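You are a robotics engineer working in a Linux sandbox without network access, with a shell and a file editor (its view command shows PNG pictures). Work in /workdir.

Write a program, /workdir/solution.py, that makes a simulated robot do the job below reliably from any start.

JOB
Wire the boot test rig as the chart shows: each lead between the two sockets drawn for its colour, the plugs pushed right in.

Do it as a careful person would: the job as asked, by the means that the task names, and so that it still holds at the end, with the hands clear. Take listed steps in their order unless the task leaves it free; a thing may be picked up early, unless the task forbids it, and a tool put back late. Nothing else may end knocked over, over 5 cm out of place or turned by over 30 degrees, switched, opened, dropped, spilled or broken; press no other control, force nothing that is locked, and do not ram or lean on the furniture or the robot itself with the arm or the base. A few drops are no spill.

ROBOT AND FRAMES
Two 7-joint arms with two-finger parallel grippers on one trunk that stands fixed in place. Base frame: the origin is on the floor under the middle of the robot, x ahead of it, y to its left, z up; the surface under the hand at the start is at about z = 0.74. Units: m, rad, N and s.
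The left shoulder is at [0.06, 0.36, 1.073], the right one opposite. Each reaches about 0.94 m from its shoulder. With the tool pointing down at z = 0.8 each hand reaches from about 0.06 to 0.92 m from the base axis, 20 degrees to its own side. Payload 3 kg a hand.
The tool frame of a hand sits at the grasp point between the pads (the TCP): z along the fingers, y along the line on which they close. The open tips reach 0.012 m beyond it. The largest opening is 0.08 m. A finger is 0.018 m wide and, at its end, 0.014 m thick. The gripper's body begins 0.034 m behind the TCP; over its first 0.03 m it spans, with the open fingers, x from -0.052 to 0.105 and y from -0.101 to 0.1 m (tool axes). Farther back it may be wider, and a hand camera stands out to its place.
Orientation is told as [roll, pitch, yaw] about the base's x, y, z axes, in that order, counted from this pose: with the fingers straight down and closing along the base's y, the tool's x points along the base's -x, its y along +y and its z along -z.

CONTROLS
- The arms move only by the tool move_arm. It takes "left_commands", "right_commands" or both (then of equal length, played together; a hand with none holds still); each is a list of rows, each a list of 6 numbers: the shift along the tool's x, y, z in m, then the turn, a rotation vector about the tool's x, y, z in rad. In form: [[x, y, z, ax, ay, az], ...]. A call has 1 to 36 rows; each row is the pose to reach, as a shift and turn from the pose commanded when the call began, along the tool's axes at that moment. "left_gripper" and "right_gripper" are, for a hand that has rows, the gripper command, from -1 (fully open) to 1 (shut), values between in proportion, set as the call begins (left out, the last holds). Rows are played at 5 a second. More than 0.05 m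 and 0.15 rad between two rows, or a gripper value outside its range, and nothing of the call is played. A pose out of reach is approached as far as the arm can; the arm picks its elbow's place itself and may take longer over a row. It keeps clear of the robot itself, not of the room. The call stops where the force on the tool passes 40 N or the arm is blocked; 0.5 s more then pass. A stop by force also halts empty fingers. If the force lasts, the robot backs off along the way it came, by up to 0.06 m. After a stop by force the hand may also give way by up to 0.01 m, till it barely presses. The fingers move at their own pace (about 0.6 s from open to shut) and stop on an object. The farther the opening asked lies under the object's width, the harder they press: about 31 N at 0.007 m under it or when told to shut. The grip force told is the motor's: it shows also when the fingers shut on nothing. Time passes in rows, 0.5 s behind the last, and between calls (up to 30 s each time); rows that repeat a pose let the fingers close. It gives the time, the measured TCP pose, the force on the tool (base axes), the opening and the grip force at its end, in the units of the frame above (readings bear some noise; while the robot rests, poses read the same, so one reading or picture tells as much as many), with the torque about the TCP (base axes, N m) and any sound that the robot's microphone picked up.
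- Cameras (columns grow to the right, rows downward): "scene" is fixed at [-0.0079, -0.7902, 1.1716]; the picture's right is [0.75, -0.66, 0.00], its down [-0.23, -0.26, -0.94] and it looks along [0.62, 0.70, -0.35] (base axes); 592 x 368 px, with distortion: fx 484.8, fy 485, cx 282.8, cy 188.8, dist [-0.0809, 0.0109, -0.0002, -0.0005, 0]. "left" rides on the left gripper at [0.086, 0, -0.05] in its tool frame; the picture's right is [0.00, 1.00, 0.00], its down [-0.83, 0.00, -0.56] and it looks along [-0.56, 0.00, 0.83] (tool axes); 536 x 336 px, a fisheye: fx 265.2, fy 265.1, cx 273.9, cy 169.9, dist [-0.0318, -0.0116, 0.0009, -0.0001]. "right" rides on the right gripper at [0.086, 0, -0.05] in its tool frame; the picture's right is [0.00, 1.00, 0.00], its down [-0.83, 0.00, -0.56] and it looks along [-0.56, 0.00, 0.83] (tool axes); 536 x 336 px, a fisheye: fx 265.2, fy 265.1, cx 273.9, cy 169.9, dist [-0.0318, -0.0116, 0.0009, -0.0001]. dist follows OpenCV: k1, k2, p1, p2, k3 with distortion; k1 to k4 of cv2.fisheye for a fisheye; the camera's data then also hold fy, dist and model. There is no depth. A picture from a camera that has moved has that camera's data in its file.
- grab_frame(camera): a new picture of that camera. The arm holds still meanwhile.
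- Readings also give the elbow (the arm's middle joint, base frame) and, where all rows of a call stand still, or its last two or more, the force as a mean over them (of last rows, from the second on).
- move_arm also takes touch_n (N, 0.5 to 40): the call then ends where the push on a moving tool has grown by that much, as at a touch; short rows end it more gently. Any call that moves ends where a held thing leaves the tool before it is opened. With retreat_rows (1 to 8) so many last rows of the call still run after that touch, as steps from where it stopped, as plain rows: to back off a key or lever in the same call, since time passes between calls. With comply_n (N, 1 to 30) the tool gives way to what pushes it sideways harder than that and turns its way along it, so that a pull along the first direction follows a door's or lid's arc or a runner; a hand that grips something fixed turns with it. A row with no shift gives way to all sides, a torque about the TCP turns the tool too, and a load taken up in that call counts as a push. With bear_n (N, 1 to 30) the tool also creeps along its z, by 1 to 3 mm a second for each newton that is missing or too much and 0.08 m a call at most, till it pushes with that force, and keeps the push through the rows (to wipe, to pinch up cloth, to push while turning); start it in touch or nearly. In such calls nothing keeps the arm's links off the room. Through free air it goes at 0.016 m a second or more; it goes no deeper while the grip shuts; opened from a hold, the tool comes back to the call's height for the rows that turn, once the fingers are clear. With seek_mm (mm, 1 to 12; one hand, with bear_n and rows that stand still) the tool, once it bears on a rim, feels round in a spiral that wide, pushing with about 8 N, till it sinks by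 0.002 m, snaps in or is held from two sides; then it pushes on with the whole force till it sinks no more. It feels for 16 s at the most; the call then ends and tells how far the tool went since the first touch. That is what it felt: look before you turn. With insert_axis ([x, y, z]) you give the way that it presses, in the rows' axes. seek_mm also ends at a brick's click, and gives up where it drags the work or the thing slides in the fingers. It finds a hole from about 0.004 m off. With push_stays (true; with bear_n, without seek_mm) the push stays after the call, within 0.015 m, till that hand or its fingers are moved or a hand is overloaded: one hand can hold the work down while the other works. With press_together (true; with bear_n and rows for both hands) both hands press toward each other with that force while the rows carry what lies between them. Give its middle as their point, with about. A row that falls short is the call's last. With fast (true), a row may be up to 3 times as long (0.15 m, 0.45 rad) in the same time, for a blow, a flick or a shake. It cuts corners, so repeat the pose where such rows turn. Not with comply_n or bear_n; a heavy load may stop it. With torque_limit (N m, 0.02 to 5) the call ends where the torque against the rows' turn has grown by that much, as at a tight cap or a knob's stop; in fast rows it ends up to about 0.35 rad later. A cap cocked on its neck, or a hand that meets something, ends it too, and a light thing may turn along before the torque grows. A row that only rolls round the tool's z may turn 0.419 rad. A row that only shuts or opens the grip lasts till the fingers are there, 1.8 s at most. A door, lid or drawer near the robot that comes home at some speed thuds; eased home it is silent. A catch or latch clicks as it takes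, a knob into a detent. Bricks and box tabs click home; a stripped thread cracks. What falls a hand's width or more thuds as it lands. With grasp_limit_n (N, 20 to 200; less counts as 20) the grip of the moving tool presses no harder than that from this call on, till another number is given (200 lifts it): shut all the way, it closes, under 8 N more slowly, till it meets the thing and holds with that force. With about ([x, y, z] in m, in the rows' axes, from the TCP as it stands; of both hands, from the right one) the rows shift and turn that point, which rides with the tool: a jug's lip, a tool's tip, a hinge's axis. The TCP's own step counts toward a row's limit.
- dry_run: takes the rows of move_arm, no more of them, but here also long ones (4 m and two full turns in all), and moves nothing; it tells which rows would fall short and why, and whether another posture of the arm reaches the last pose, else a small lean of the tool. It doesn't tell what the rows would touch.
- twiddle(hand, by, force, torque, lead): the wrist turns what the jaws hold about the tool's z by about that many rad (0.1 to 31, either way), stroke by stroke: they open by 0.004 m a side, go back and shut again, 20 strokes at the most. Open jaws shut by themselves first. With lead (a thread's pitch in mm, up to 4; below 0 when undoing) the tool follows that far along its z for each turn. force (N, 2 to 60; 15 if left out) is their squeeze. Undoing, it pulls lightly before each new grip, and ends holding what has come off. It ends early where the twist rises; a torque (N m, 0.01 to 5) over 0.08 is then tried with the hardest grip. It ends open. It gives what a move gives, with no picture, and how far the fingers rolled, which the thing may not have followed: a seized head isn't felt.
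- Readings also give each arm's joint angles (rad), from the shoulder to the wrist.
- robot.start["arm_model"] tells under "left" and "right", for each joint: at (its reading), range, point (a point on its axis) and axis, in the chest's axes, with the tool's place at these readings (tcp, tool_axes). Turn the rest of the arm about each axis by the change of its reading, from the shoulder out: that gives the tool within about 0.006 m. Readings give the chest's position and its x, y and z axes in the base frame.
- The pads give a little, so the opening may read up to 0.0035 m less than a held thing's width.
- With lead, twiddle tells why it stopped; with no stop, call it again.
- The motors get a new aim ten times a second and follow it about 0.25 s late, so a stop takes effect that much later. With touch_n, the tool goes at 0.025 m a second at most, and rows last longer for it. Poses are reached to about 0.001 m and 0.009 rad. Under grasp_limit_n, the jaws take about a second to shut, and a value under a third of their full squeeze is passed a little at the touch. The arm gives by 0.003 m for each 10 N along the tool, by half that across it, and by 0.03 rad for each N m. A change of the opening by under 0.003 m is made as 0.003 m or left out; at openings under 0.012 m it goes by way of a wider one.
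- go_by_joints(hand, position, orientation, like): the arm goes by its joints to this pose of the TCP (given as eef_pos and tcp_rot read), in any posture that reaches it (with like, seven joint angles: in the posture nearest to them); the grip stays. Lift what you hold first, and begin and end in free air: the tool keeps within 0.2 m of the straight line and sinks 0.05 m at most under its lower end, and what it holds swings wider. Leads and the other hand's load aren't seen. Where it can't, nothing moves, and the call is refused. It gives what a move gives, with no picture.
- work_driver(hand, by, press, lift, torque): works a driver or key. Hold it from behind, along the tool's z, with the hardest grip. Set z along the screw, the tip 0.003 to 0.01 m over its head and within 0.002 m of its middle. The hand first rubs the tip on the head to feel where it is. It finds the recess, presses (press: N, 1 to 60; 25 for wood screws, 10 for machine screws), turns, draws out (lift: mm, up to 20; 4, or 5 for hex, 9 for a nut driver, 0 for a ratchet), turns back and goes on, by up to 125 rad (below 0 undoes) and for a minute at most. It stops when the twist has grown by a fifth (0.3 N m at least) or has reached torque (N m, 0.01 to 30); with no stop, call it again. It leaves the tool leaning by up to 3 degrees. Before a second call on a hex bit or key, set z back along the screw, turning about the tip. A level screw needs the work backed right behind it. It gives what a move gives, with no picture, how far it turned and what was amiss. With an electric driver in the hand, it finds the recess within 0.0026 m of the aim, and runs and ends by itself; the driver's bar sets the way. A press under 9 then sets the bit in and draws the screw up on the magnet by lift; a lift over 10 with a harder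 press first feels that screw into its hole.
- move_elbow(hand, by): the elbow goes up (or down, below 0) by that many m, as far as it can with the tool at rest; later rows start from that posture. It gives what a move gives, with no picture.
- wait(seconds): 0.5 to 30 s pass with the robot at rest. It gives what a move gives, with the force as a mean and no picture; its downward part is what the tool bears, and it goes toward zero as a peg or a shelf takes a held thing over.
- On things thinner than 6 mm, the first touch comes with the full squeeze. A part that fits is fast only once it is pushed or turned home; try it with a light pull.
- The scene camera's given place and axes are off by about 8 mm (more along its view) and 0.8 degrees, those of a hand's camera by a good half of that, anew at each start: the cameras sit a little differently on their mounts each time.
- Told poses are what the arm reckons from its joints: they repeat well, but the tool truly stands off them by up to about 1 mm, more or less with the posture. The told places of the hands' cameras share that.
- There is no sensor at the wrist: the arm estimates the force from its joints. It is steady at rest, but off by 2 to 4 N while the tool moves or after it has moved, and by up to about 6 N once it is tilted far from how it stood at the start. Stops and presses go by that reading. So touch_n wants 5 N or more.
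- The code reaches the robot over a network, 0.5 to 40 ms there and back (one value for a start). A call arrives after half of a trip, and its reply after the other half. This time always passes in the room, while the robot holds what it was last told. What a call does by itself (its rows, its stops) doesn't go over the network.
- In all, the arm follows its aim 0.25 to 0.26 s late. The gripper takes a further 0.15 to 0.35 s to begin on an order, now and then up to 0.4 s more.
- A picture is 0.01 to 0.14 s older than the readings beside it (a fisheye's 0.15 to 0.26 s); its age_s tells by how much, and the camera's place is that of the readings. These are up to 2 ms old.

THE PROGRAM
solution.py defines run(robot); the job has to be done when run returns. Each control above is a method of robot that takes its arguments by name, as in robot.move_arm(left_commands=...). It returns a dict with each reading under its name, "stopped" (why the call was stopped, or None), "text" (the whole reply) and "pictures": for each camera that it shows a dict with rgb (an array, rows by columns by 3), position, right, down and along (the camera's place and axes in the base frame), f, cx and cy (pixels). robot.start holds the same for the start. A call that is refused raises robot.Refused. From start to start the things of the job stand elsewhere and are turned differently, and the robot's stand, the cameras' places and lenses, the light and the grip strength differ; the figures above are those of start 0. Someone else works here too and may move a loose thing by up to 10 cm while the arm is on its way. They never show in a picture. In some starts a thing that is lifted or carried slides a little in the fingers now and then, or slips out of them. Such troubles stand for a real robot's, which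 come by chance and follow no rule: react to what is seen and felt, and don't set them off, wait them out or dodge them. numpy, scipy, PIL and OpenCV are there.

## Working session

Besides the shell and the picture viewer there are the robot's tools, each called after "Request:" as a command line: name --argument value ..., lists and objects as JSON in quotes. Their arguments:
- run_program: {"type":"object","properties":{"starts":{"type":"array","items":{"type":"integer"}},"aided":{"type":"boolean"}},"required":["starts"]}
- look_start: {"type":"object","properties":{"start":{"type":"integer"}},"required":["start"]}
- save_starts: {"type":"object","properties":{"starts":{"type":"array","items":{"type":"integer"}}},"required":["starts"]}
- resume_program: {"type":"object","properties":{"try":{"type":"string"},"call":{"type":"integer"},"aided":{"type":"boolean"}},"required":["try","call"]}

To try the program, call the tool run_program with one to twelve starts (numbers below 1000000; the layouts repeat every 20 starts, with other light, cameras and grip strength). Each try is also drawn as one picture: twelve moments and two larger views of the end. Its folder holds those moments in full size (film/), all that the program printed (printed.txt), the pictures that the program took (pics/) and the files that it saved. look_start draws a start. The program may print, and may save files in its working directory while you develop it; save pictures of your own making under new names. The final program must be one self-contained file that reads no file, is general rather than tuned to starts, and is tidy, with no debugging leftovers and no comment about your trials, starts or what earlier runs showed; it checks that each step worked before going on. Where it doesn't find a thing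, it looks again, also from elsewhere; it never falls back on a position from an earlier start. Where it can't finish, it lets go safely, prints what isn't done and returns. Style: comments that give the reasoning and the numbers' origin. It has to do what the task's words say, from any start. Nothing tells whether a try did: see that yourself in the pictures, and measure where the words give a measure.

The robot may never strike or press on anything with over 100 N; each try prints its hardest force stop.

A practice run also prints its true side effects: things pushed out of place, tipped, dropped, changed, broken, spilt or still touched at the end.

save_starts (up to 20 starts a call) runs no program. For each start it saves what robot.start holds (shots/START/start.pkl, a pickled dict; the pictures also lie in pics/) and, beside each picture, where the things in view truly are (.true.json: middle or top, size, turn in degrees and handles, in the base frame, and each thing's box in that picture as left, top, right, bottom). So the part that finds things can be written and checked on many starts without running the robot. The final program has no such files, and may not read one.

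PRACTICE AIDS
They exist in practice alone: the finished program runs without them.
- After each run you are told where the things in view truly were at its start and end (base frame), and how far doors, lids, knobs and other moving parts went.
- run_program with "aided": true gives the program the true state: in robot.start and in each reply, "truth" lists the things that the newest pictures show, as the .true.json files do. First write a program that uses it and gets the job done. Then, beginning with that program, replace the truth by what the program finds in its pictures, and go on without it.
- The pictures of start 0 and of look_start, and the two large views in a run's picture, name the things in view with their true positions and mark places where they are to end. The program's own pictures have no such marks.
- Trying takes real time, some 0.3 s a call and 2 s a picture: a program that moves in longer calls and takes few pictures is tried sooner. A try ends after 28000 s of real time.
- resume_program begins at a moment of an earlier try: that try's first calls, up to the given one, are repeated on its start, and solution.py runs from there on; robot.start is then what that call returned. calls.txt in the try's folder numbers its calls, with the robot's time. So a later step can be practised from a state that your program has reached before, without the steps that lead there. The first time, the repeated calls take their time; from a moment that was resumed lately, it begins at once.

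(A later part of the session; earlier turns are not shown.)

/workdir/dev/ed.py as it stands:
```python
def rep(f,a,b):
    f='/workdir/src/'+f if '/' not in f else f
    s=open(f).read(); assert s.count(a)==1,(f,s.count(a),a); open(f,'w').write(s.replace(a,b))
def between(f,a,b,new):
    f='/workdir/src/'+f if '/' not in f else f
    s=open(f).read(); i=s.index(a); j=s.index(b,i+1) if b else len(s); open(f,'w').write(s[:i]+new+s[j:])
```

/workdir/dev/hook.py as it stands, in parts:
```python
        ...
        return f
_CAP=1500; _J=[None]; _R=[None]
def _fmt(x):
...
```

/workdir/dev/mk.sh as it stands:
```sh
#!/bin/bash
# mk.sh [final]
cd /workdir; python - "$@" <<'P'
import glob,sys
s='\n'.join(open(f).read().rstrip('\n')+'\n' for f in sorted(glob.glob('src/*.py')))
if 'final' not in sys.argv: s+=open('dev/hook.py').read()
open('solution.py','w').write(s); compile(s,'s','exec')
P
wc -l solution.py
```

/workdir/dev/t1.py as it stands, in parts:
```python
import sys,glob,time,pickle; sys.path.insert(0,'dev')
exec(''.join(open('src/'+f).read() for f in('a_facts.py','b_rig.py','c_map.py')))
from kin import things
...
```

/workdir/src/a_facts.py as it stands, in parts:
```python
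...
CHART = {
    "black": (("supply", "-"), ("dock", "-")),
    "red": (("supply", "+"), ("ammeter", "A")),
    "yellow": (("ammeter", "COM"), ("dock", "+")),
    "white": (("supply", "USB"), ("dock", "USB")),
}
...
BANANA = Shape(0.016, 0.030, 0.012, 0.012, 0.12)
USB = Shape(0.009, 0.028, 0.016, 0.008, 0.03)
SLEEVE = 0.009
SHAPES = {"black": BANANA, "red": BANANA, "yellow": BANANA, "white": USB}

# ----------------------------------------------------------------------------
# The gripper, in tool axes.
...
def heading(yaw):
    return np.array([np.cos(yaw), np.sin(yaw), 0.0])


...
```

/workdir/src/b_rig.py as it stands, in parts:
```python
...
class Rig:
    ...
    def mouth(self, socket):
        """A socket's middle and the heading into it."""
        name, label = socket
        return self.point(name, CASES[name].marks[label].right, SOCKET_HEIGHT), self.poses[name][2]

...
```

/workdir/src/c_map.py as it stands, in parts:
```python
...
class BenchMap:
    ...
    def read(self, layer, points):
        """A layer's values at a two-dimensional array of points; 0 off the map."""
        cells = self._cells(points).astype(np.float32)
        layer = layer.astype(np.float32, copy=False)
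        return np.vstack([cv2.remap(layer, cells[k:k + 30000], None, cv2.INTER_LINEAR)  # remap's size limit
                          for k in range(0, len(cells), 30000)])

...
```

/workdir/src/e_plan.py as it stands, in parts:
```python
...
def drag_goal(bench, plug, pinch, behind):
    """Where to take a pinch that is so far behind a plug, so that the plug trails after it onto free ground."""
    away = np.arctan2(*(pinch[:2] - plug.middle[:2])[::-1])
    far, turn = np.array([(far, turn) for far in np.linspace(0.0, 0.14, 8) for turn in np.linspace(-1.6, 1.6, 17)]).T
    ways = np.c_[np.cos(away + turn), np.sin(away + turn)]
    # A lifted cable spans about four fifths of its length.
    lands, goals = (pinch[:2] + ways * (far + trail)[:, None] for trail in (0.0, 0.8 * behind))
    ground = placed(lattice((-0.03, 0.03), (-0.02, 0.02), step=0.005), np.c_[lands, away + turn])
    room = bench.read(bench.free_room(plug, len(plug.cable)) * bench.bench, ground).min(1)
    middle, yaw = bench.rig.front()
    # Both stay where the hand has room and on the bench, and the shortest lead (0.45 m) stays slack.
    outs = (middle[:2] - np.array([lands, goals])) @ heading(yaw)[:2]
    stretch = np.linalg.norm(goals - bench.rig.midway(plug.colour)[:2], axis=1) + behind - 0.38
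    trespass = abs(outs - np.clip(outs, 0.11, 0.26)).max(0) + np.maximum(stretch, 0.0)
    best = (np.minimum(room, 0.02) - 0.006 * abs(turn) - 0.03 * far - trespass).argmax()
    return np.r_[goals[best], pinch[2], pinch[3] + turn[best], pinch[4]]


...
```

```bash
cd /workdir && cat src/b_rig.py; cat dev/tw.py dev/ed.py dev/brief.sh dev/ins.py
```

```text
# ----------------------------------------------------------------------------
# Pictures, and where the instruments stand.
# ----------------------------------------------------------------------------

class View:
    """A picture of a hand camera. mount is that camera's shift and turn from its told pose."""

    def __init__(self, picture, mount, opening):
        self.lens = picture
        self.rgb = picture["rgb"].astype(np.float32)
        self.mount = mount
        self.told_place = np.array(picture["position"], float)
        self.told_axes = np.array([picture[k] for k in ("right", "down", "along")], float)
        self.opening = opening
        self.mask = self.mask_for = None

    def place(self):
        return self.told_place + self.mount[:3] @ self.told_axes

    def local(self, points, mount):
        told = (points - self.told_place) @ self.told_axes.T
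        return (told - mount[:3]) @ Rotation.from_rotvec(mount[3:]).as_matrix()

    def pixels(self, points, mount=None):
        """The cv2.fisheye model."""
        local = self.local(points, self.mount if mount is None else mount)
        radius = np.hypot(local[..., 0], local[..., 1]) + 1e-12
        angle = np.arctan2(radius, local[..., 2])
        bent = angle * np.polyval([*self.lens["dist"][3::-1], 1.0], angle ** 2)
        focal = np.array([self.lens["f"], self.lens["fy"]])
        return local[..., :2] * (bent / radius)[..., None] * focal + [self.lens["cx"], self.lens["cy"]]

    def colours(self, grid):
        """The picture resampled at a two-dimensional grid of points."""
        return cv2.remap(self.rgb, self.pixels(grid).astype(np.float32), None, cv2.INTER_LINEAR)

    def print_at(self, grid, cell):
        """Dark on light detail up to 4 mm thick, rid of shadows; 0 where the grid is out of sight."""
        shade = cv2.GaussianBlur(np.log(self.colours(grid).min(2) + 8.0), (0, 0), 0.7)
        return np.tanh(4 * (shade - cv2.GaussianBlur(shade, (0, 0), 0.004 / cell))) * self.sees(grid)

    def sees(self, points):
        """Which of a two-dimensional grid of points are in the picture, and not behind the gripper."""
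        clear = cv2.remap(self.clear_part(), self.pixels(points).astype(np.float32), None, cv2.INTER_NEAREST)
        local = self.local(points, self.mount)
        return (clear > 0) & (local[..., 1] < 0.75 * local[..., 2])  # the gripper's body begins at 0.9

    def clear_part(self):
        """The picture's lit circle, whose radius is half its width, less the fingers."""
        if self.mask_for != tuple(self.mount):
            self.mask_for = tuple(self.mount)
            mask = np.zeros(self.rgb.shape[:2], np.uint8)
            cv2.circle(mask, (int(self.lens["cx"]), int(self.lens["cy"])), int(0.49 * mask.shape[1]), 1, -1)
            for finger in finger_points(self.opening):
                pixels = self.pixels(self.told_place + (finger - CAMERA) @ CAMERA_AXES.T @ self.told_axes)
                cv2.fillConvexPoly(mask, cv2.convexHull(pixels.astype(np.int32)), 0)
            self.mask = cv2.erode(mask, disc(5), borderValue=0)
        return self.mask


def mark_outside(mark, right, up):
    """The distance outside a mark's outline (below zero inside), from its middle's offsets."""
    if mark.round:
        return np.hypot(right, up) - mark.width / 2
    return np.maximum(abs(right) - mark.width / 2, abs(up) - mark.height / 2)


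def peak_offset(before, peak, after):
    """Where the parabola through three samples has its top."""
    return (before - after) / (2 * (before - 2 * peak + after) - 1e-9)


def panel_points(pose, table_z, right, up, out=0.0):
    """Points on or before a panel; pose is its middle's x and y and the heading into it."""
    right, up, out = np.broadcast_arrays(right, up, out)
    return np.stack([-out, -right, up], -1) @ turned(pose[2]).T + [pose[0], pose[1], table_z]


# The print of a panel, in cells of two sizes.
Face = namedtuple("Face", "clearness coarse fine")
COARSE, FINE = 0.002, 0.001


def face_grid(name, pose, table_z, cell, spare=0.0):
    """Points that cover a panel, and so much beside it."""
    case = CASES[name]
    half = int(case.width / 2 / cell) + int(round(spare / cell))
    return panel_points(pose, table_z, *np.meshgrid(np.arange(-half, half + 1) * cell, np.arange(0.004, case.height, cell)))


class Rig:
    """The three instruments, the bench's height, and which sockets hold a plug."""

    def __init__(self):
        self.table_z = TABLE_Z
        self.poses = {}
        self.levels = {}  # the bench's height as last seen at each one: the arm's error changes with its posture
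        self.faces = {}
        self.filled = set()

    def point(self, name, right, up, out=0.0):
        return panel_points(self.poses[name], self.levels.get(name, self.table_z), right, up, out)

    def mouth(self, socket):
        """A socket's middle and the heading into it."""
        name, label = socket
        return self.point(name, CASES[name].marks[label].right, SOCKET_HEIGHT), self.poses[name][2]

    def midway(self, colour):
        """The point between a lead's two sockets."""
        return np.mean([self.mouth(socket)[0] for socket in CHART[colour]], axis=0)

    def front(self):
        """The middle of the row on the bench, and its mean heading."""
        x, y, yaw = np.mean(list(self.poses.values()), axis=0)
        return np.array([x, y, self.table_z]), yaw

    def nearest_heading(self, point):
        return min(self.poses.values(), key=lambda pose: np.linalg.norm(pose[:2] - point[:2]))[2]

    def search(self, view, name):
        """Slides a painted model of an instrument over the bench; says whether it fits anywhere."""
        case, cell, pad = CASES[name], 0.003, 50
        # Rows of samples across the panel, and one across the lid 4 cm behind it.
        levels = [(up, 0.0) for up in (0.026, SOCKET_HEIGHT, 0.046, 0.063, 0.073) if up < case.height - 0.004]
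        levels.append((case.height, -0.04))
        rights = np.arange(-case.width / 2 + 0.005, case.width / 2 - 0.004, 0.005)
        model = np.tile(LIGHT, (len(levels), len(rights), 1))
        for row, (up, _) in zip(model, levels):
            for mark in case.marks.values():
                inside = ramp(mark_outside(mark, rights - mark.right, up - mark.up), 0.003, -0.003)
                row += inside[:, None] * (np.array(mark.paint) - LIGHT)
        model[-1] = case.paint
        model -= model.mean()
        model = (model / np.linalg.norm(model)).astype(np.float32)

        camera = view.place()
        xs = camera[0] + np.arange(0.08 - pad * cell, 0.50 + pad * cell, cell)
        ys = camera[1] + np.arange(-0.45 - pad * cell, 0.45 + pad * cell, cell)
        plane = np.stack(np.meshgrid(xs, ys, [self.table_z], indexing="ij"), -1)[:, :, 0]
        layers = [view.colours(plane + up * UP) for up, _ in levels]
        sums = [np.dstack([layer.sum(2), (layer ** 2).sum(2)]) for layer in layers]
        rows, columns = len(xs) - 2 * pad, len(ys) - 2 * pad
        best, pose = 0.0, None
        for yaw in np.radians(np.arange(-36, 37, 4)):
            match = np.zeros((rows, columns), np.float32)
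            moments = np.zeros((rows, columns, 2), np.float32)
            for layer, total, paints, (_, out) in zip(layers, sums, model, levels):
                shifts = np.rint(panel_points((0, 0, yaw), 0, rights, 0, out) / cell).astype(int) + pad
                for (i, j, _), paint in zip(shifts, paints):
                    match += cv2.transform(layer[i:i + rows, j:j + columns], paint[None])
                    moments += total[i:i + rows, j:j + columns]
            spread = moments[..., 1] - moments[..., 0] ** 2 / model.size
            score = match / np.sqrt(spread + 25 * model.size)  # 5 grey levels of grain
            i, j = np.unravel_index(score.argmax(), score.shape)
            if score[i, j] > best:
                best, pose = score[i, j], np.array([xs[i + pad], ys[j + pad], yaw])
        if best > 0.7:
            self.poses[name] = pose
        return best > 0.7

    def sight_mark(self, view, name, mark, reach):
        """The pixel of a mark's middle, looked for within reach of its expected place, or None."""
        cell = 0.0005
        middle = self.point(name, mark.right, mark.up)
        ray = middle - view.place()
        distance = np.linalg.norm(ray)
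        # Too small or too foreshortened marks are not measured.
        if distance > 0.5 or ray @ heading(self.poses[name][2]) < 0.35 * distance:
            return None
        spare = int(reach / cell)
        half = [int((size / 2 + 0.0025) / cell) + spare for size in (mark.width, mark.height)]
        right, up = np.meshgrid(*[np.arange(-n, n + 1) * cell for n in half])
        grid = self.point(name, mark.right + right, mark.up + up)
        if not view.sees(grid[spare:-spare:4, spare:-spare:4]).all():
            return None
        # Every mark is dark in at least one colour channel, the panel in none.
        template = ramp(mark_outside(mark, right, up), -0.0006, 0.0006)[spare:-spare, spare:-spare]
        score = cv2.matchTemplate(view.colours(grid).min(2), template, cv2.TM_CCOEFF_NORMED)
        i, j = np.unravel_index(score.argmax(), score.shape)
        if score[i, j] < 0.75 or min(i, j) == 0 or max(i, j) == 2 * spare:
            return None
        right = (j - spare + peak_offset(*score[i, j - 1:j + 2])) * cell
        up = (i - spare + peak_offset(*score[i - 1:i + 2, j])) * cell
        return view.pixels(self.point(name, mark.right + right, mark.up + up))

    def sight_panel(self, view, name, reach):
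        """Rows of (right, up, pixel column, pixel row) for the marks in sight."""
        sighted = [(mark, self.sight_mark(view, name, mark, reach)) for mark in CASES[name].marks.values()]
        return np.array([(m.right, m.up, *pixel) for m, pixel in sighted if pixel is not None]).reshape(-1, 4)

    def calibrate(self, views, mount):
        """Fits one camera's mount, the instruments and the bench's height to pictures from many sides.

        The told mount is some 5 mm off, more than a socket forgives. Returns the median miss in px.
        """
        names = list(self.poses)
        for reach in (0.014, 0.006, 0.003):
            seen = [(view, k, self.sight_panel(view, name, reach)) for view in views for k, name in enumerate(names)]
            seen = [entry for entry in seen if len(entry[2])]
            if sum(len(marks) for _, _, marks in seen) < 12:
                return np.inf
            start = np.r_[mount, self.table_z, np.ravel([self.poses[name] for name in names])]
            expected = np.r_[np.zeros(6), TABLE_Z, start[7:]]
            spread = np.r_[[0.005] * 3, [0.01] * 3, 0.001, [0.02, 0.02, 0.1] * len(names)]

            def misses(x):
                pixels = [view.pixels(panel_points(x[7 + 3 * k:], x[6], marks[:, 0], marks[:, 1]), x[:6]) - marks[:, 2:]
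                          for view, k, marks in seen]
                return np.r_[np.concatenate(pixels).ravel(), 0.5 * (x - expected) / spread]

            fit = least_squares(misses, start, loss="cauchy", f_scale=3.0 if reach > 0.01 else 0.7, x_scale=spread)
            mount[:], self.table_z = fit.x[:6], fit.x[6]
            self.poses.update(zip(names, fit.x[7:].reshape(-1, 3)))
        return np.median(abs(fit.fun[:-len(start)]))

    def learn_faces(self, views):
        """Keeps the clearest picture of each panel: its print stays in view when plugs hide the sockets."""
        for name, pose in self.poses.items():
            grid = face_grid(name, pose, self.table_z, 0.01)
            for view in views:
                area = cv2.contourArea(cv2.convexHull(view.pixels(grid).reshape(-1, 2).astype(np.float32)))
                clearness = area * view.sees(grid).mean() ** 4
                if name not in self.faces or clearness > self.faces[name].clearness:
                    self.faces[name] = Face(clearness, *[view.print_at(face_grid(name, pose, self.table_z, cell), cell)
                                                         for cell in (COARSE, FINE)])

    def follow(self, view, name, sliding=False):
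        """Updates the pose of an instrument, which slides under a push or may be moved; says whether it was seen.

        In plain view a match gives 0.6 to 0.95, and a wrong place up to 0.35. While
        it is being pushed, the hand hides most of the panel, but it can't have gone far.
        """
        searches = [(0.012, (-4, 0, 4), 0.28)] if sliding else [(0.03, (-5, 0, 5), 0.45), (0.12, range(-25, 26, 5), 0.45)]
        for reach, turns, least in searches:
            starts = (self.poses[name], self._slide_face(view, name, reach, turns))
            likeness, pose, level = max((self._fit_face(view, name, start) for start in starts), key=lambda fit: fit[0])
            if likeness > least:
                self.poses[name], self.levels[name] = pose, level
                return True
        return False

    def _slide_face(self, view, name, reach, turns):
        """The pose within reach at which the panel's print fits best."""
        x, y, yaw = best_pose = self.poses[name]
        best = 0.0
        for way in yaw + np.radians(turns):
            for ahead in np.arange(-reach, reach + COARSE, 1.5 * COARSE):
                pose = np.r_[[x, y] + ahead * heading(way)[:2], way]
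                strip = view.print_at(face_grid(name, pose, self.table_z, COARSE, reach), COARSE)
                score = cv2.matchTemplate(strip, self.faces[name].coarse, cv2.TM_CCORR)[0]
                if score.max() > best:
                    right = (score.argmax() - len(score) // 2) * COARSE
                    best, best_pose = score.max(), np.r_[panel_points(pose, 0, right, 0)[:2], way]
        return best_pose

    def _fit_face(self, view, name, pose):
        """Refines a pose and the level under it; returns the correlation too."""
        face = self.faces[name].fine
        # The last step is along the line of sight, where only the print's size changes.
        sight = panel_points(pose, self.table_z, 0.0, SOCKET_HEIGHT) - view.place()
        steps = np.diag([0.001, 0.001, 0.02, 0.0])
        steps[3, [0, 1, 3]] = 0.004 * sight / np.linalg.norm(sight)
        start = np.r_[pose, self.table_z]

        def unlikeness(change):
            *place, level = start + change @ steps
            seen = view.print_at(face_grid(name, place, level, FINE), FINE)
            likeness = (seen * face).sum() / (np.linalg.norm(seen) * np.linalg.norm(face[seen != 0]) + 1e-9)
            return 0.003 * ((level - self.table_z) / 0.002) ** 2 - likeness * min(1.0, 3 * (seen != 0).mean())

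        fit = minimize(unlikeness, np.zeros(4), method="Nelder-Mead",
                       options={"initial_simplex": np.vstack([np.zeros(4), np.eye(4)]), "xatol": 0.03, "fatol": 1e-3})
        found = start + fit.x @ steps
        return -fit.fun, found[:3], found[3]

    def blocks(self):
        """Boxes (instrument, right from, to, out from, to, height) round cases, knobs and fitted plugs."""
        for name, case in CASES.items():
            yield name, -case.width / 2, case.width / 2, -CASE_DEPTH, 0.0, case.height
            if case.knob:
                yield name, case.knob[0] - 0.008, case.knob[0] + 0.008, 0.0, 0.013, case.knob[1] + 0.008
        for name, label in self.filled:
            right = CASES[name].marks[label].right
            yield name, right - 0.007, right + 0.007, 0.0, 0.038, SOCKET_HEIGHT + 0.005

    def clearance(self, points):
        """The least distance of these points from the blocks."""
        least = np.inf
        for name, right0, right1, out0, out1, height in self.blocks():
            ahead, left, up = ((points - self.point(name, 0.0, 0.0)) @ turned(self.poses[name][2])).T
            gaps = np.maximum([np.maximum(right0 + left, -left - right1),
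                               np.maximum(out0 + ahead, -ahead - out1), up - height], 0.0)
            least = min(least, np.sqrt((gaps ** 2).sum(0).min()))
        return least

    def hand_clearance(self, pose, opening):
        return self.clearance(pose[:3] + np.vstack([HAND_POINTS, *finger_points(opening)]) @ tool_axes(*pose[3:]).T)


def box_skin(x0, x1, half_y, z0, z1):
    points = lattice((x0, x1), (-half_y, half_y), (z0, z1), step=0.01)
    return points[np.isclose(points, [x0, -half_y, z1]).any(1) | np.isclose(points, [x1, half_y, z1]).any(1)]


HAND_POINTS = np.vstack([box_skin(*box) for box in HAND_BOXES])

# tw.py out max dirs : for each TOW in the logs, what the present code would pinch (green) and where it would go
exec(open('/workdir/dev/lib.py').read()); import re
ims=[]
for dr in sys.argv[3:]:
    L=open(dr+'/log.txt').read().split('\n')
    for i,l in enumerate(L):
        if l.startswith('TOW'):
            col=l[5:].split()[0]; xy=np.array(eval(re.search(r'(\[[^]]*\])',l).group(1)))
            c=[(np.linalg.norm(np.array(eval(m[11:]))[:2]-xy),k) for k,m in enumerate(L[:i]) if m.startswith('CLOSE_VIEW')][-3:]; k=min(c[::-1],key=lambda c:round(c[0],2))[1]
            f=next(m.split()[-1] for m in L[k:] if 'PIC' in m); d,rig,b=bmap(f'{dr}/{f}.pkl')
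            P=[p for p in b.plugs(col) if np.linalg.norm(p.middle[:2]-xy)<0.01]
            if not P: continue
            p=P[0]; cr=b.last_underpass(p,0.12)
            if cr is None: continue
            o=bmap(dr+'/'+[m.split()[-1] for m in L[:i] if 'PIC' in m and 'overview' in m][-1]+'.pkl')[2]
            so=tuple(re.search(r'\(\((\w+) ([^)]+)\)',l).groups()); pl=next(tows(o,p,so,underpass_pinches(b,p)),None)
            im=o.im.copy(); px=lambda q:tuple(np.rint(o._cells(np.array(q))).astype(int).tolist())
            cv2.circle(im,px(p.middle),16,(255,255,0),1); cv2.circle(im,px(p.cable[int(round(cr/TRACE_STEP))]),5,(255,0,255),1)
            if pl: cv2.arrowedLine(im,px(pl[0]),px(pl[1]),(0,255,0),1)
            t=im[::-1,::-1][60:400,170:670]; t=cv2.resize(t,None,fx=.74,fy=.74,interpolation=cv2.INTER_AREA); cv2.putText(t,dr.split('t')[-1]+' '+f[:4]+' '+col,(4,16),0,0.5,(0,255,0),1); ims.append(t)
print(len(ims)); ims=ims[:int(sys.argv[2])]; n=4; ims+=[ims[0]*0]*(-len(ims)%n)
cv2.imwrite(sys.argv[1],np.vstack([np.hstack(ims[k:k+n]) for k in range(0,len(ims),n)]))
def rep(f,a,b):
    f='/workdir/src/'+f if '/' not in f else f
    s=open(f).read(); assert s.count(a)==1,(f,s.count(a),a); open(f,'w').write(s.replace(a,b))
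def between(f,a,b,new):
    f='/workdir/src/'+f if '/' not in f else f
    s=open(f).read(); i=s.index(a); j=s.index(b,i+1) if b else len(s); open(f,'w').write(s[:i]+new+s[j:])
#!/bin/bash
# brief.sh dir [from to]
grep -E "^(PRINT|PLUG_IN|RAKE|TOW|WAY_DOWN|FETCH|PUSH_HOME|END|REFUSED|  gap|  felt F)|HEARD|follow.*False|STOP.*(passed|blocked|left the|seek|sank|felt)" $1/log.txt | sed -E 's/p\[.*F\[[^]]*\]//; s/stopped in row//; s/the force on the tool passed its limit at/LIMIT/; s/\(the readings.*//; s/ err [^>]*>/>/; s/PRINT Trying again:/!/; s/ \(\(.*\)\)//; s/ 0\.001 / /; s/the force on the tool changed.*/touch/; s/_pinches//; s/..farthest.: 0.07./neck/; s/ 0\.0(04|12|16)0$//' | awk '/^  gap/{split($0,a,"-> "); v=a[2]+0; if(a[2]!~/^None/ && v<0.002)next} /HEARD snap/{printf " +snap@%s",$2; next} {printf "\n%s",substr($0,1,100)} END{print ""}' | sed -n "${2:-1},${3:-50}p"
# instrument moves over a run
import sys,glob,pickle,numpy as np
for d in sys.argv[1:]:
    last={}; first={}; out={}
    for f in sorted(glob.glob(d+'/s*.pkl')):
        for t in pickle.load(open(f,'rb'))['truth']:
            n=t['name']
            if n in('bench supply','ammeter','boot dock'):
                p=np.r_[np.array(t['centre'][:2])*1000,t['yaw']+90]; first.setdefault(n,p)
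                if n not in last or abs(p-last[n]).max()>2.5: out.setdefault(n,[]).append('%s(%d,%d,%d°)'%(f.split('/')[-1][1:4],*(p-first[n])[:2],p[2]) if n in last else 'x%d %d°'%(p[0],p[2])); last[n]=p
    print(d[-8:],' | '.join(n[-6:]+' '+' '.join(v) for n,v in sorted(out.items())))
```

```bash
cd /workdir && python - <<'P'
exec(open('dev/ed.py').read())
rep('a_facts.py','''SHAPES = {"black": BANANA, "red": BANANA, "yellow": BANANA, "white": USB}
''','''SHAPES = {"black": BANANA, "red": BANANA, "yellow": BANANA, "white": USB}
LEAD_LENGTHS = {"black": 0.62, "red": 0.45, "yellow": 0.44, "white": 0.60}  # between the plugs' middles
''')
between('e_plan.py','    # Both stay where the hand has room and on the bench','    best = (np.minimum','''    # Both stay where the hand has room and on the bench, and 6 cm of slack are left toward a wired end.
    outs = (middle[:2] - np.array([lands, goals])) @ heading(yaw)[:2]
    trespass = abs(outs - np.clip(outs, 0.11, 0.26)).max(0)
    for socket in bench.rig.filled.intersection(CHART[plug.colour]):
        span = np.linalg.norm(goals - bench.rig.mouth(socket)[0][:2], axis=1)
        trespass += np.maximum(span + behind + 0.06 - LEAD_LENGTHS[plug.colour], 0.0)
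''')
P
dev/mk.sh && python dev/tw.py v/a.png 12 runs/019_start1[0-8] runs/016_start[4679]
```

```text
1779 solution.py
13
```

View /workdir/v/a.png

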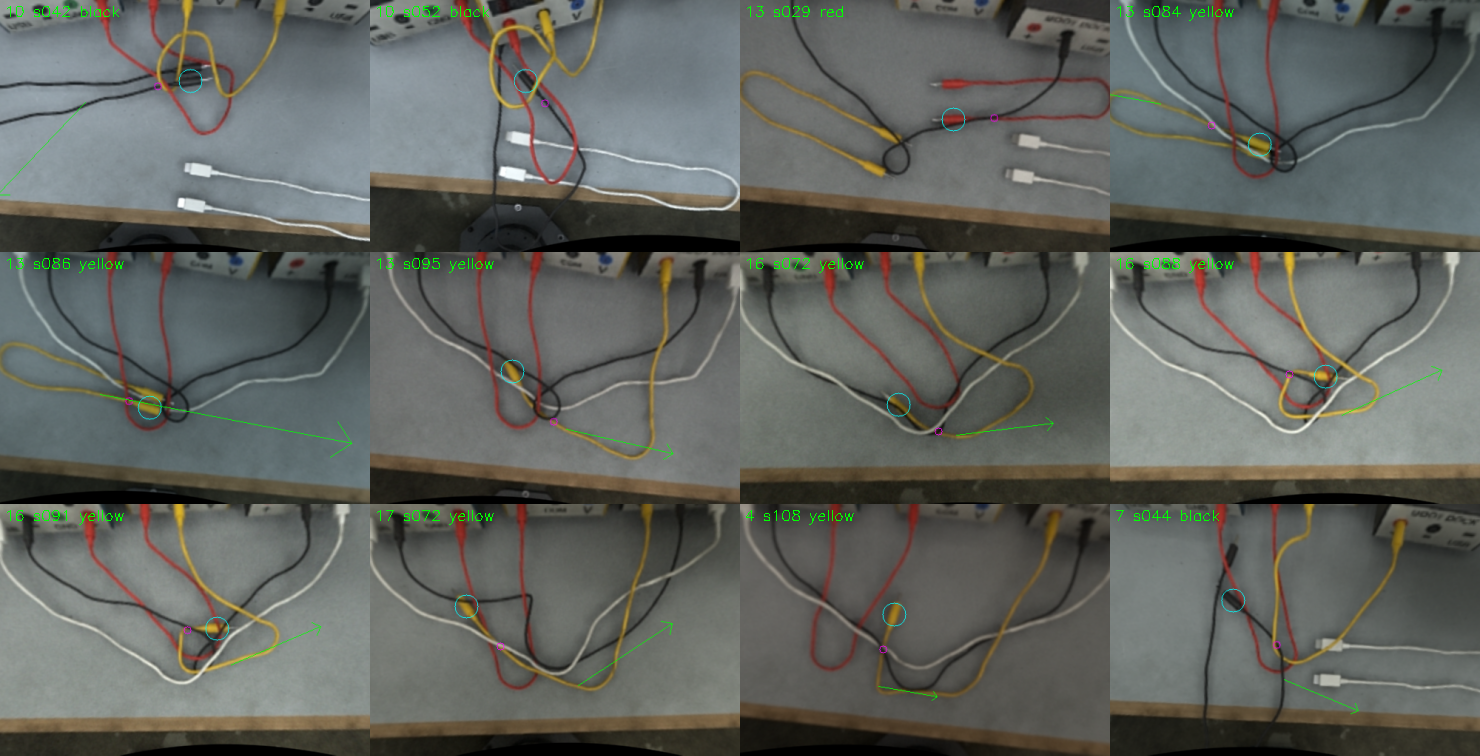

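```bash
cd /workdir && sed -i 's/^_CAP=1500/_CAP=1800/' dev/hook.py && dev/mk.sh && rm -rf /tmp/src_028 && cp -r src /tmp/src_028
```

```text
1779 solution.py
```

Request:
run_program --starts '[10,13,17,0,1,2,3,4,6,7,9,19]' --aided true

```text
start 10: the program ran to its end; ended at 1805 s after 782 calls; force stops 1, the hardest at 40 N; side effects: none; picture: runs/028_start10/film.png
truly, at the start (base frame, m): black lead middle [0.486, 0.202, 0.744]; black test plug middle [0.441, 0.037, 0.746], turned -1.0 degrees; black test plug middle [0.489, 0.031, 0.746], turned -5.0 degrees; red lead middle [0.548, -0.302, 0.743]; red test plug middle [0.506, -0.193, 0.746], turned 30.0 degrees; red test plug middle [0.547, -0.169, 0.746], turned 30.0 degrees; yellow lead middle [0.446, 0.061, 0.744]; yellow test plug middle [0.371, -0.045, 0.746], turned -21.0 degrees; yellow test plug middle [0.414, -0.065, 0.746], turned -23.0 degrees; white lead middle [0.322, -0.305, 0.742]; white data plug middle [0.328, -0.137, 0.744], turned -10.0 degrees; white data plug middle [0.375, -0.146, 0.744], turned -10.0 degrees; bench supply middle [0.648, 0.051, 0.787], turned -81.0 degrees; boot dock middle [0.661, -0.3, 0.774], turned -99.0 degrees; ammeter middle [0.679, -0.131, 0.782], turned -94.0 degrees; wiring chart middle [0.872, -0.183, 0.917], turned -91.0 degrees
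truly, at the end (base frame, m): black lead middle [0.362, -0.064, 0.725]; black test plug middle [0.567, 0.049, 0.774], turned -77.0 degrees; black test plug middle [0.283, -0.123, 0.537], turned -43.0 degrees; red lead middle [0.499, -0.098, 0.762]; red test plug middle [0.585, -0.025, 0.774], turned -78.0 degrees; red test plug middle [0.591, -0.084, 0.774], turned -94.0 degrees; yellow lead middle [0.463, -0.16, 0.757]; yellow test plug middle [0.58, -0.244, 0.774], turned 82.0 degrees; yellow test plug middle [0.589, -0.126, 0.774], turned 86.0 degrees; white lead middle [0.438, -0.128, 0.754]; white data plug middle [0.557, 0.085, 0.774], turned -76.0 degrees; white data plug middle [0.563, -0.329, 0.774], turned -101.0 degrees; bench supply middle [0.662, 0.05, 0.787], turned -78.0 degrees; ammeter middle [0.68, -0.132, 0.782], turned -94.0 degrees; boot dock middle [0.664, -0.3, 0.774], turned -98.0 degrees
^^^^^^^^^^^^^^^^^^^^^^^^^^^^^^^^
RuntimeError: dev time cap

start 13: the program ran to its end; ended at 1243 s after 592 calls; force stops 1, the hardest at 40 N; side effects: none; picture: runs/028_start13/film.png
truly, at the start (base frame, m): black lead middle [0.658, 0.106, 0.743]; black test plug middle [0.543, -0.022, 0.746], turned -34.0 degrees; black test plug middle [0.583, -0.049, 0.746], turned -34.0 degrees; red lead middle [0.545, -0.293, 0.743]; red test plug middle [0.516, -0.166, 0.746], turned 2.0 degrees; red test plug middle [0.564, -0.164, 0.746], turned 2.0 degrees; yellow lead middle [0.526, 0.038, 0.743]; yellow test plug middle [0.449, -0.067, 0.746], turned -26.0 degrees; yellow test plug middle [0.492, -0.088, 0.746], turned -26.0 degrees; white lead middle [0.435, -0.431, 0.742]; white data plug middle [0.44, -0.263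, 0.744], turned -10.0 degrees; white data plug middle [0.487, -0.271, 0.744], turned -10.0 degrees; boot dock middle [0.679, -0.321, 0.774], turned -100.0 degrees
truly, at the end (base frame, m): black lead middle [0.534, -0.102, 0.752]; black test plug middle [0.689, 0.033, 0.774], turned 85.0 degrees; black test plug middle [0.612, -0.29, 0.774], turned 78.0 degrees; red lead middle [0.555, -0.056, 0.757]; red test plug middle [0.683, -0.042, 0.774], turned -96.0 degrees; red test plug middle [0.675, -0.112, 0.774], turned -99.0 degrees; yellow lead middle [0.548, -0.221, 0.77]; yellow test plug middle [0.618, -0.248, 0.774], turned -104.0 degrees; yellow test plug middle [0.669, -0.154, 0.774], turned -98.0 degrees; white lead middle [0.525, -0.108, 0.75]; white data plug middle [0.69, 0.071, 0.774], turned -94.0 degrees; white data plug middle [0.597, -0.332, 0.773], turned -104.0 degrees
All eight plugs are home.

start 17: the program ran to its end; ended at 1123 s after 526 calls; force stops 0; side effects: none; picture: runs/028_start17/film.png
truly, at the start (base frame, m): black lead middle [0.424, 0.101, 0.745]; black test plug middle [0.458, -0.065, 0.746], turned 20.0 degrees; black test plug middle [0.503, -0.048, 0.746], turned 20.0 degrees; red lead middle [0.517, -0.258, 0.743]; red test plug middle [0.509, -0.132, 0.746], turned 0.0 degrees; red test plug middle [0.557, -0.131, 0.746], turned 0.0 degrees; yellow lead middle [0.433, 0.156, 0.743]; yellow test plug middle [0.382, 0.037, 0.746], turned -12.0 degrees; yellow test plug middle [0.429, 0.027, 0.746], turned -12.0 degrees; white lead middle [0.316, -0.306, 0.739]; white data plug middle [0.342, -0.14, 0.744], turned -17.0 degrees; white data plug middle [0.388, -0.154, 0.744], turned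 -17.0 degrees; bench supply middle [0.654, 0.088, 0.787], turned -87.0 degrees; boot dock middle [0.642, -0.255, 0.774], turned -94.0 degrees; ammeter middle [0.676, -0.091, 0.782], turned -89.0 degrees; wire spool middle [0.903, 0.412, 0.755], turned -88.0 degrees
truly, at the end (base frame, m): black lead middle [0.431, -0.076, 0.754]; black test plug middle [0.574, -0.24, 0.774], turned 86.0 degrees; black test plug middle [0.565, 0.104, 0.774], turned 92.0 degrees; red lead middle [0.452, -0.005, 0.755]; red test plug middle [0.568, 0.028, 0.774], turned -88.0 degrees; red test plug middle [0.585, -0.049, 0.774], turned -90.0 degrees; yellow lead middle [0.458, -0.142, 0.754]; yellow test plug middle [0.577, -0.198, 0.774], turned 87.0 degrees; yellow test plug middle [0.586, -0.091, 0.774], turned 90.0 degrees; white lead middle [0.448, -0.07, 0.757]; white data plug middle [0.56, 0.141, 0.774], turned -84.0 degrees; white data plug middle [0.566, -0.286, 0.775], turned -89.0 degrees; scrap tray middle [0.606, 0.844, 0.752], turned -88.0 degrees
All eight plugs are home.

start 0: the program ran to its end; ended at 892 s after 393 calls; force stops 0; side effects: none; picture: runs/028_start0/film.png
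truly, at the start (base frame, m): black lead middle [0.451, 0.084, 0.743]; black test plug middle [0.484, -0.084, 0.746], turned 19.0 degrees; black test plug middle [0.529, -0.068, 0.746], turned 19.0 degrees; red lead middle [0.532, -0.358, 0.743]; red test plug middle [0.479, -0.244, 0.746], turned 22.0 degrees; red test plug middle [0.524, -0.226, 0.746], turned 22.0 degrees; yellow lead middle [0.366, 0.099, 0.743]; yellow test plug middle [0.402, -0.025, 0.746], turned 27.0 degrees; yellow test plug middle [0.445, -0.003, 0.746], turned 27.0 degrees; white lead middle [0.412, -0.366, 0.742]; white data plug middle [0.34, -0.214, 0.744], turned 17.0 degrees; white data plug middle [0.386, -0.2, 0.744], turned 17.0 degrees; bench supply middle [0.696, 0.015, 0.787], turned -91.0 degrees; ammeter middle [0.685, -0.156, 0.782], turned -96.0 degrees; boot dock middle [0.662, -0.316, 0.774], turned -102.0 degrees; wiring chart middle [0.871, -0.17, 0.917], turned -95.0 degrees
truly, at the end (base frame, m): black lead middle [0.458, -0.106, 0.753]; black test plug middle [0.576, -0.301, 0.774], turned 81.0 degrees; black test plug middle [0.606, 0.036, 0.774], turned 89.0 degrees; red lead middle [0.481, -0.09, 0.755]; red test plug middle [0.605, -0.041, 0.774], turned -91.0 degrees; red test plug middle [0.6, -0.105, 0.774], turned -96.0 degrees; yellow lead middle [0.465, -0.193, 0.758]; yellow test plug middle [0.583, -0.26, 0.774], turned 81.0 degrees; yellow test plug middle [0.594, -0.147, 0.774], turned 85.0 degrees; white lead middle [0.462, -0.122, 0.753]; white data plug middle [0.602, 0.073, 0.774], turned -90.0 degrees; white data plug middle [0.565, -0.345, 0.774], turned -101.0 degrees
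All eight plugs are home.

start 1: the program ran to its end; ended at 1088 s after 481 calls; force stops 1, the hardest at 40 N; side effects: none; picture: runs/028_start1/film.png
truly, at the start (base frame, m): black lead middle [0.624, 0.205, 0.743]; black test plug middle [0.582, 0.038, 0.746], turned -6.0 degrees; black test plug middle [0.63, 0.033, 0.746], turned -6.0 degrees; red lead middle [0.567, -0.271, 0.743]; red test plug middle [0.533, -0.145, 0.746], turned 4.0 degrees; red test plug middle [0.581, -0.142, 0.746], turned 4.0 degrees; yellow lead middle [0.523, 0.207, 0.743]; yellow test plug middle [0.471, 0.088, 0.746], turned -13.0 degrees; yellow test plug middle [0.518, 0.078, 0.746], turned -13.0 degrees; white lead middle [0.487, -0.246, 0.742]; white data plug middle [0.441, -0.096, 0.744], turned 27.0 degrees; white data plug middle [0.484, -0.074, 0.744], turned 27.0 degrees; boot dock middle [0.754, -0.209, 0.774], turned -98.0 degrees; bench supply middle [0.754, 0.133, 0.787], turned -91.0 degrees; ammeter middle [0.776, -0.04, 0.782], turned -89.0 degrees
truly, at the end (base frame, m): black lead middle [0.552, -0.013, 0.754]; black test plug middle [0.668, 0.155, 0.774], turned 89.0 degrees; black test plug middle [0.665, -0.193, 0.774], turned 81.0 degrees; red lead middle [0.554, 0.028, 0.752]; red test plug middle [0.666, 0.079, 0.774], turned -92.0 degrees; red test plug middle [0.685, 0.001, 0.774], turned -89.0 degrees; yellow lead middle [0.555, -0.094, 0.756]; yellow test plug middle [0.672, -0.152, 0.774], turned 81.0 degrees; yellow test plug middle [0.686, -0.041, 0.774], turned 90.0 degrees; white lead middle [0.54, -0.008, 0.756]; white data plug middle [0.665, 0.192, 0.774], turned -90.0 degrees; white data plug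 middle [0.655, -0.236, 0.774], turned -103.0 degrees
All eight plugs are home.

start 2: the program ran to its end; ended at 1020 s after 460 calls; force stops 0; side effects: none; picture: runs/028_start2/film.png
truly, at the start (base frame, m): black lead middle [0.493, 0.179, 0.743]; black test plug middle [0.502, 0.008, 0.746], turned 11.0 degrees; black test plug middle [0.549, 0.017, 0.746], turned 11.0 degrees; red lead middle [0.555, -0.269, 0.743]; red test plug middle [0.517, -0.145, 0.746], turned 6.0 degrees; red test plug middle [0.565, -0.14, 0.746], turned 6.0 degrees; yellow lead middle [0.397, -0.008, 0.743]; yellow test plug middle [0.4, -0.138, 0.746], turned 12.0 degrees; yellow test plug middle [0.447, -0.128, 0.746], turned 12.0 degrees; white lead middle [0.441, -0.401, 0.742]; white data plug middle [0.402, -0.238, 0.744], turned 5.0 degrees; white data plug middle [0.45, -0.233, 0.744], turned 5.0 degrees; boot dock middle [0.693, -0.298, 0.774], turned -96.0 degrees; bench supply middle [0.709, 0.042, 0.787], turned -85.0 degrees; ammeter middle [0.72, -0.14, 0.782], turned -97.0 degrees; wiring chart middle [0.913, -0.204, 0.917], turned -100.0 degrees
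truly, at the end (base frame, m): black lead middle [0.505, -0.118, 0.749]; black test plug middle [0.62, 0.053, 0.774], turned 95.0 degrees; black test plug middle [0.605, -0.286, 0.774], turned 84.0 degrees; red lead middle [0.507, -0.055, 0.755]; red test plug middle [0.627, -0.022, 0.774], turned -85.0 degrees; red test plug middle [0.636, -0.088, 0.774], turned -97.0 degrees; yellow lead middle [0.496, -0.175, 0.758]; yellow test plug middle [0.609, -0.245, 0.774], turned 83.0 degrees; yellow test plug middle [0.631, -0.13, 0.774], turned 83.0 degrees; white lead middle [0.509, -0.117, 0.757]; white data plug middle [0.595, -0.33, 0.774], turned -98.0 degrees; white data plug middle [0.613, 0.09, 0.773], turned -84.0 degrees
All eight plugs are home.

start 3: the program ran to its end; ended at 1001 s after 450 calls; force stops 0; side effects: none; picture: runs/028_start3/film.png
truly, at the start (base frame, m): black lead middle [0.561, 0.219, 0.745]; black test plug middle [0.615, 0.059, 0.746], turned 27.0 degrees; black test plug middle [0.658, 0.081, 0.746], turned 27.0 degrees; red lead middle [0.572, -0.193, 0.743]; red test plug middle [0.579, -0.064, 0.746], turned -14.0 degrees; red test plug middle [0.625, -0.075, 0.746], turned -14.0 degrees; yellow lead middle [0.573, 0.269, 0.743]; yellow test plug middle [0.524, 0.149, 0.746], turned -11.0 degrees; yellow test plug middle [0.571, 0.139, 0.746], turned -11.0 degrees; white lead middle [0.457, -0.206, 0.74]; white data plug middle [0.479, -0.04, 0.744], turned -16.0 degrees; white data plug middle [0.525, -0.053, 0.744], turned -16.0 degrees; bench supply middle [0.808, 0.157, 0.787], turned -88.0 degrees; boot dock middle [0.803, -0.182, 0.774], turned -95.0 degrees; ammeter middle [0.813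, -0.015, 0.782], turned -87.0 degrees
truly, at the end (base frame, m): black lead middle [0.645, 0.001, 0.763]; black test plug middle [0.717, 0.173, 0.774], turned 92.0 degrees; black test plug middle [0.734, -0.181, 0.774], turned 91.0 degrees; red lead middle [0.597, 0.066, 0.754]; red test plug middle [0.719, 0.097, 0.774], turned -88.0 degrees; red test plug middle [0.72, 0.022, 0.774], turned -86.0 degrees; yellow lead middle [0.618, -0.093, 0.765]; yellow test plug middle [0.723, -0.02, 0.774], turned 93.0 degrees; yellow test plug middle [0.734, -0.139, 0.774], turned 92.0 degrees; white lead middle [0.618, -0.011, 0.754]; white data plug middle [0.731, -0.225, 0.774], turned -92.0 degrees; white data plug middle [0.71, 0.209, 0.774], turned -83.0 degrees
All eight plugs are home.

start 4: the program ran to its end; ended at 1801 s after 794 calls; force stops 4, the hardest at 44 N; side effects: none; picture: runs/028_start4/film.png
truly, at the start (base frame, m): black lead middle [0.52, 0.312, 0.743]; black test plug middle [0.461, 0.151, 0.746], turned -12.0 degrees; black test plug middle [0.507, 0.141, 0.746], turned -12.0 degrees; red lead middle [0.527, -0.15, 0.743]; red test plug middle [0.481, -0.044, 0.746], turned 33.0 degrees; red test plug middle [0.521, -0.017, 0.746], turned 33.0 degrees; yellow lead middle [0.407, 0.164, 0.743]; yellow test plug middle [0.39, 0.035, 0.746], turned 3.0 degrees; yellow test plug middle [0.438, 0.038, 0.746], turned 3.0 degrees; white lead middle [0.428, -0.232, 0.742]; white data plug middle [0.358, -0.079, 0.744], turned 16.0 degrees; white data plug middle [0.404, -0.066, 0.744], turned 16.0 degrees; bench supply middle [0.666, 0.14, 0.787], turned -88.0 degrees; boot dock middle [0.632, -0.225, 0.774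], turned -108.0 degrees; ammeter middle [0.65, -0.046, 0.782], turned -96.0 degrees; wiring chart middle [0.888, -0.08, 0.917], turned -102.0 degrees
truly, at the end (base frame, m): black lead middle [0.445, -0.037, 0.755]; black test plug middle [0.57, -0.197, 0.774], turned 71.0 degrees; black test plug middle [0.587, 0.151, 0.774], turned 96.0 degrees; red lead middle [0.482, 0.07, 0.763]; red test plug middle [0.594, 0.076, 0.774], turned -84.0 degrees; red test plug middle [0.604, 0.002, 0.774], turned -95.0 degrees; yellow lead middle [0.475, -0.061, 0.759]; yellow test plug middle [0.584, -0.158, 0.774], turned 71.0 degrees; yellow test plug middle [0.6, -0.04, 0.774], turned 84.0 degrees; white lead middle [0.453, -0.044, 0.757]; white data plug middle [0.578, 0.187, 0.774], turned -80.0 degrees; white data plug middle [0.552, -0.238, 0.774], turned -110.0 degrees; boot dock middle [0.656, -0.229, 0.774], turned -109.0 degrees; ammeter middle [0.69, -0.049, 0.782], turned -96.0 degrees; wiring chart middle [0.888, -0.08, 0.917], turned -102.0 degrees
^^^^^^^^^^^^^^^^^^^^^^^^^^^^^^^^
RuntimeError: dev time cap

start 6: the program ran to its end; ended at 901 s after 420 calls; force stops 1, the hardest at 40 N; side effects: none; picture: runs/028_start6/film.png
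truly, at the start (base frame, m): black lead middle [0.441, 0.231, 0.743]; black test plug middle [0.508, 0.084, 0.746], turned 28.0 degrees; black test plug middle [0.556, 0.092, 0.746], turned 33.0 degrees; red lead middle [0.5, -0.217, 0.743]; red test plug middle [0.489, -0.087, 0.746], turned -6.0 degrees; red test plug middle [0.537, -0.092, 0.746], turned -6.0 degrees; yellow lead middle [0.394, 0.208, 0.744]; yellow test plug middle [0.361, 0.086, 0.746], turned 0.0 degrees; yellow test plug middle [0.408, 0.076, 0.746], turned -1.0 degrees; white lead middle [0.405, -0.36, 0.742]; white data plug middle [0.372, -0.195, 0.744], turned 3.0 degrees; white data plug middle [0.42, -0.193, 0.744], turned 3.0 degrees; boot dock middle [0.661, -0.236, 0.774], turned -98.0 degrees; bench supply middle [0.694, 0.103, 0.787], turned -87.0 degrees; ammeter middle [0.704, -0.067, 0.782], turned -87.0 degrees
truly, at the end (base frame, m): black lead middle [0.469, -0.055, 0.753]; black test plug middle [0.614, -0.235, 0.774], turned 90.0 degrees; black test plug middle [0.602, 0.117, 0.774], turned 93.0 degrees; red lead middle [0.483, -0.002, 0.755]; red test plug middle [0.606, 0.041, 0.774], turned -87.0 degrees; red test plug middle [0.611, -0.03, 0.774], turned -87.0 degrees; yellow lead middle [0.522, -0.104, 0.756]; yellow test plug middle [0.615, -0.193, 0.774], turned 90.0 degrees; yellow test plug middle [0.613, -0.072, 0.774], turned 94.0 degrees; white lead middle [0.484, -0.065, 0.757]; white data plug middle [0.596, 0.155, 0.774], turned -86.0 degrees; white data plug middle [0.611, -0.28, 0.774], turned -91.0 degrees
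All eight plugs are home.

start 7: the program ran to its end; ended at 1121 s after 504 calls; force stops 1, the hardest at 52 N; side effects: none; picture: runs/028_start7/film.png
truly, at the start (base frame, m): black lead middle [0.594, 0.153, 0.743]; black test plug middle [0.586, -0.019, 0.746], turned 7.0 degrees; black test plug middle [0.635, -0.014, 0.746], turned 6.0 degrees; red lead middle [0.616, -0.259, 0.743]; red test plug middle [0.592, -0.135, 0.746], turned 7.0 degrees; red test plug middle [0.64, -0.129, 0.746], turned 7.0 degrees; yellow lead middle [0.559, 0.147, 0.745]; yellow test plug middle [0.474, 0.047, 0.746], turned -30.0 degrees; yellow test plug middle [0.514, 0.027, 0.746], turned -30.0 degrees; white lead middle [0.49, -0.316, 0.742]; white data plug middle [0.475, -0.149, 0.744], turned -3.0 degrees; white data plug middle [0.523, -0.151, 0.744], turned -3.0 degrees; boot dock middle [0.741, -0.288, 0.774], turned -99.0 degrees; bench supply middle [0.783, 0.043, 0.787], turned -95.0 degrees; ammeter middle [0.796, -0.124, 0.782], turned -93.0 degrees
truly, at the end (base frame, m): black lead middle [0.6, -0.128, 0.762]; black test plug middle [0.69, -0.278, 0.774], turned 81.0 degrees; black test plug middle [0.695, 0.066, 0.774], turned 87.0 degrees; red lead middle [0.575, -0.029, 0.754]; red test plug middle [0.69, -0.01, 0.774], turned -93.0 degrees; red test plug middle [0.706, -0.079, 0.774], turned -92.0 degrees; yellow lead middle [0.604, -0.185, 0.756]; yellow test plug middle [0.705, -0.121, 0.774], turned 88.0 degrees; yellow test plug middle [0.697, -0.236, 0.774], turned 78.0 degrees; white lead middle [0.562, -0.097, 0.755]; white data plug middle [0.693, 0.104, 0.774], turned -91.0 degrees; white data plug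 middle [0.677, -0.32, 0.774], turned -104.0 degrees
All eight plugs are home.

start 9: the program ran to its end; ended at 1056 s after 447 calls; force stops 0; side effects: none; picture: runs/028_start9/film.png
truly, at the start (base frame, m): black lead middle [0.571, 0.272, 0.743]; black test plug middle [0.545, 0.102, 0.746], turned -1.0 degrees; black test plug middle [0.593, 0.101, 0.746], turned 0.0 degrees; red lead middle [0.503, -0.144, 0.747]; red test plug middle [0.538, -0.028, 0.747], turned -31.0 degrees; red test plug middle [0.584, -0.034, 0.746], turned -30.0 degrees; yellow lead middle [0.498, 0.098, 0.743]; yellow test plug middle [0.438, -0.017, 0.746], turned -17.0 degrees; yellow test plug middle [0.484, -0.031, 0.746], turned -17.0 degrees; white lead middle [0.536, -0.271, 0.742]; white data plug middle [0.448, -0.124, 0.744], turned 26.0 degrees; white data plug middle [0.485, -0.117, 0.744], turned 19.0 degrees; boot dock middle [0.771, -0.203, 0.774], turned -90.0 degrees; bench supply middle [0.75, 0.139, 0.787], turned -84.0 degrees; ammeter middle [0.762, -0.041, 0.782], turned -91.0 degrees
truly, at the end (base frame, m): black lead middle [0.515, -0.049, 0.759]; black test plug middle [0.672, -0.174, 0.774], turned 80.0 degrees; black test plug middle [0.649, 0.117, 0.774], turned 107.0 degrees; red lead middle [0.557, -0.014, 0.763]; red test plug middle [0.672, 0.044, 0.774], turned -73.0 degrees; red test plug middle [0.68, 0.001, 0.774], turned 89.0 degrees; yellow lead middle [0.579, -0.037, 0.763]; yellow test plug middle [0.68, -0.041, 0.774], turned 89.0 degrees; yellow test plug middle [0.68, -0.132, 0.774], turned 80.0 degrees; white lead middle [0.521, -0.05, 0.755]; white data plug middle [0.635, 0.151, 0.773], turned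 -69.0 degrees; white data plug middle [0.661, -0.218, 0.774], turned -100.0 degrees
All eight plugs are home.

start 19: the program ran to its end; ended at 1003 s after 438 calls; force stops 0; side effects: none; picture: runs/028_start19/film.png
truly, at the start (base frame, m): black lead middle [0.633, 0.193, 0.743]; black test plug middle [0.587, 0.044, 0.746], turned -32.0 degrees; black test plug middle [0.628, 0.019, 0.746], turned -32.0 degrees; red lead middle [0.627, -0.26, 0.743]; red test plug middle [0.577, -0.14, 0.746], turned 12.0 degrees; red test plug middle [0.624, -0.13, 0.746], turned 12.0 degrees; yellow lead middle [0.51, 0.09, 0.743]; yellow test plug middle [0.483, -0.037, 0.746], turned -1.0 degrees; yellow test plug middle [0.531, -0.038, 0.746], turned -1.0 degrees; white lead middle [0.451, -0.274, 0.742]; white data plug middle [0.46, -0.106, 0.744], turned -12.0 degrees; white data plug middle [0.507, -0.116, 0.744], turned -12.0 degrees; boot dock middle [0.801, -0.202, 0.774], turned -94.0 degrees; bench supply middle [0.803, 0.143, 0.787], turned -85.0 degrees; ammeter middle [0.811, -0.031, 0.782], turned -92.0 degrees; wiring chart middle [1.005, -0.09, 0.917], turned -94.0 degrees
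truly, at the end (base frame, m): black lead middle [0.589, -0.021, 0.75]; black test plug middle [0.712, 0.154, 0.774], turned 95.0 degrees; black test plug middle [0.711, -0.194, 0.774], turned 86.0 degrees; red lead middle [0.617, 0.0, 0.755]; red test plug middle [0.718, 0.078, 0.774], turned -85.0 degrees; red test plug middle [0.722, 0.014, 0.774], turned -93.0 degrees; yellow lead middle [0.594, -0.094, 0.759]; yellow test plug middle [0.715, -0.152, 0.774], turned 86.0 degrees; yellow test plug middle [0.721, -0.028, 0.774], turned 88.0 degrees; white lead middle [0.622, -0.025, 0.757]; white data plug middle [0.704, -0.237, 0.773], turned -97.0 degrees; white data plug middle [0.704, 0.191, 0.774], turned -84.0 degrees
All eight plugs are home.
```

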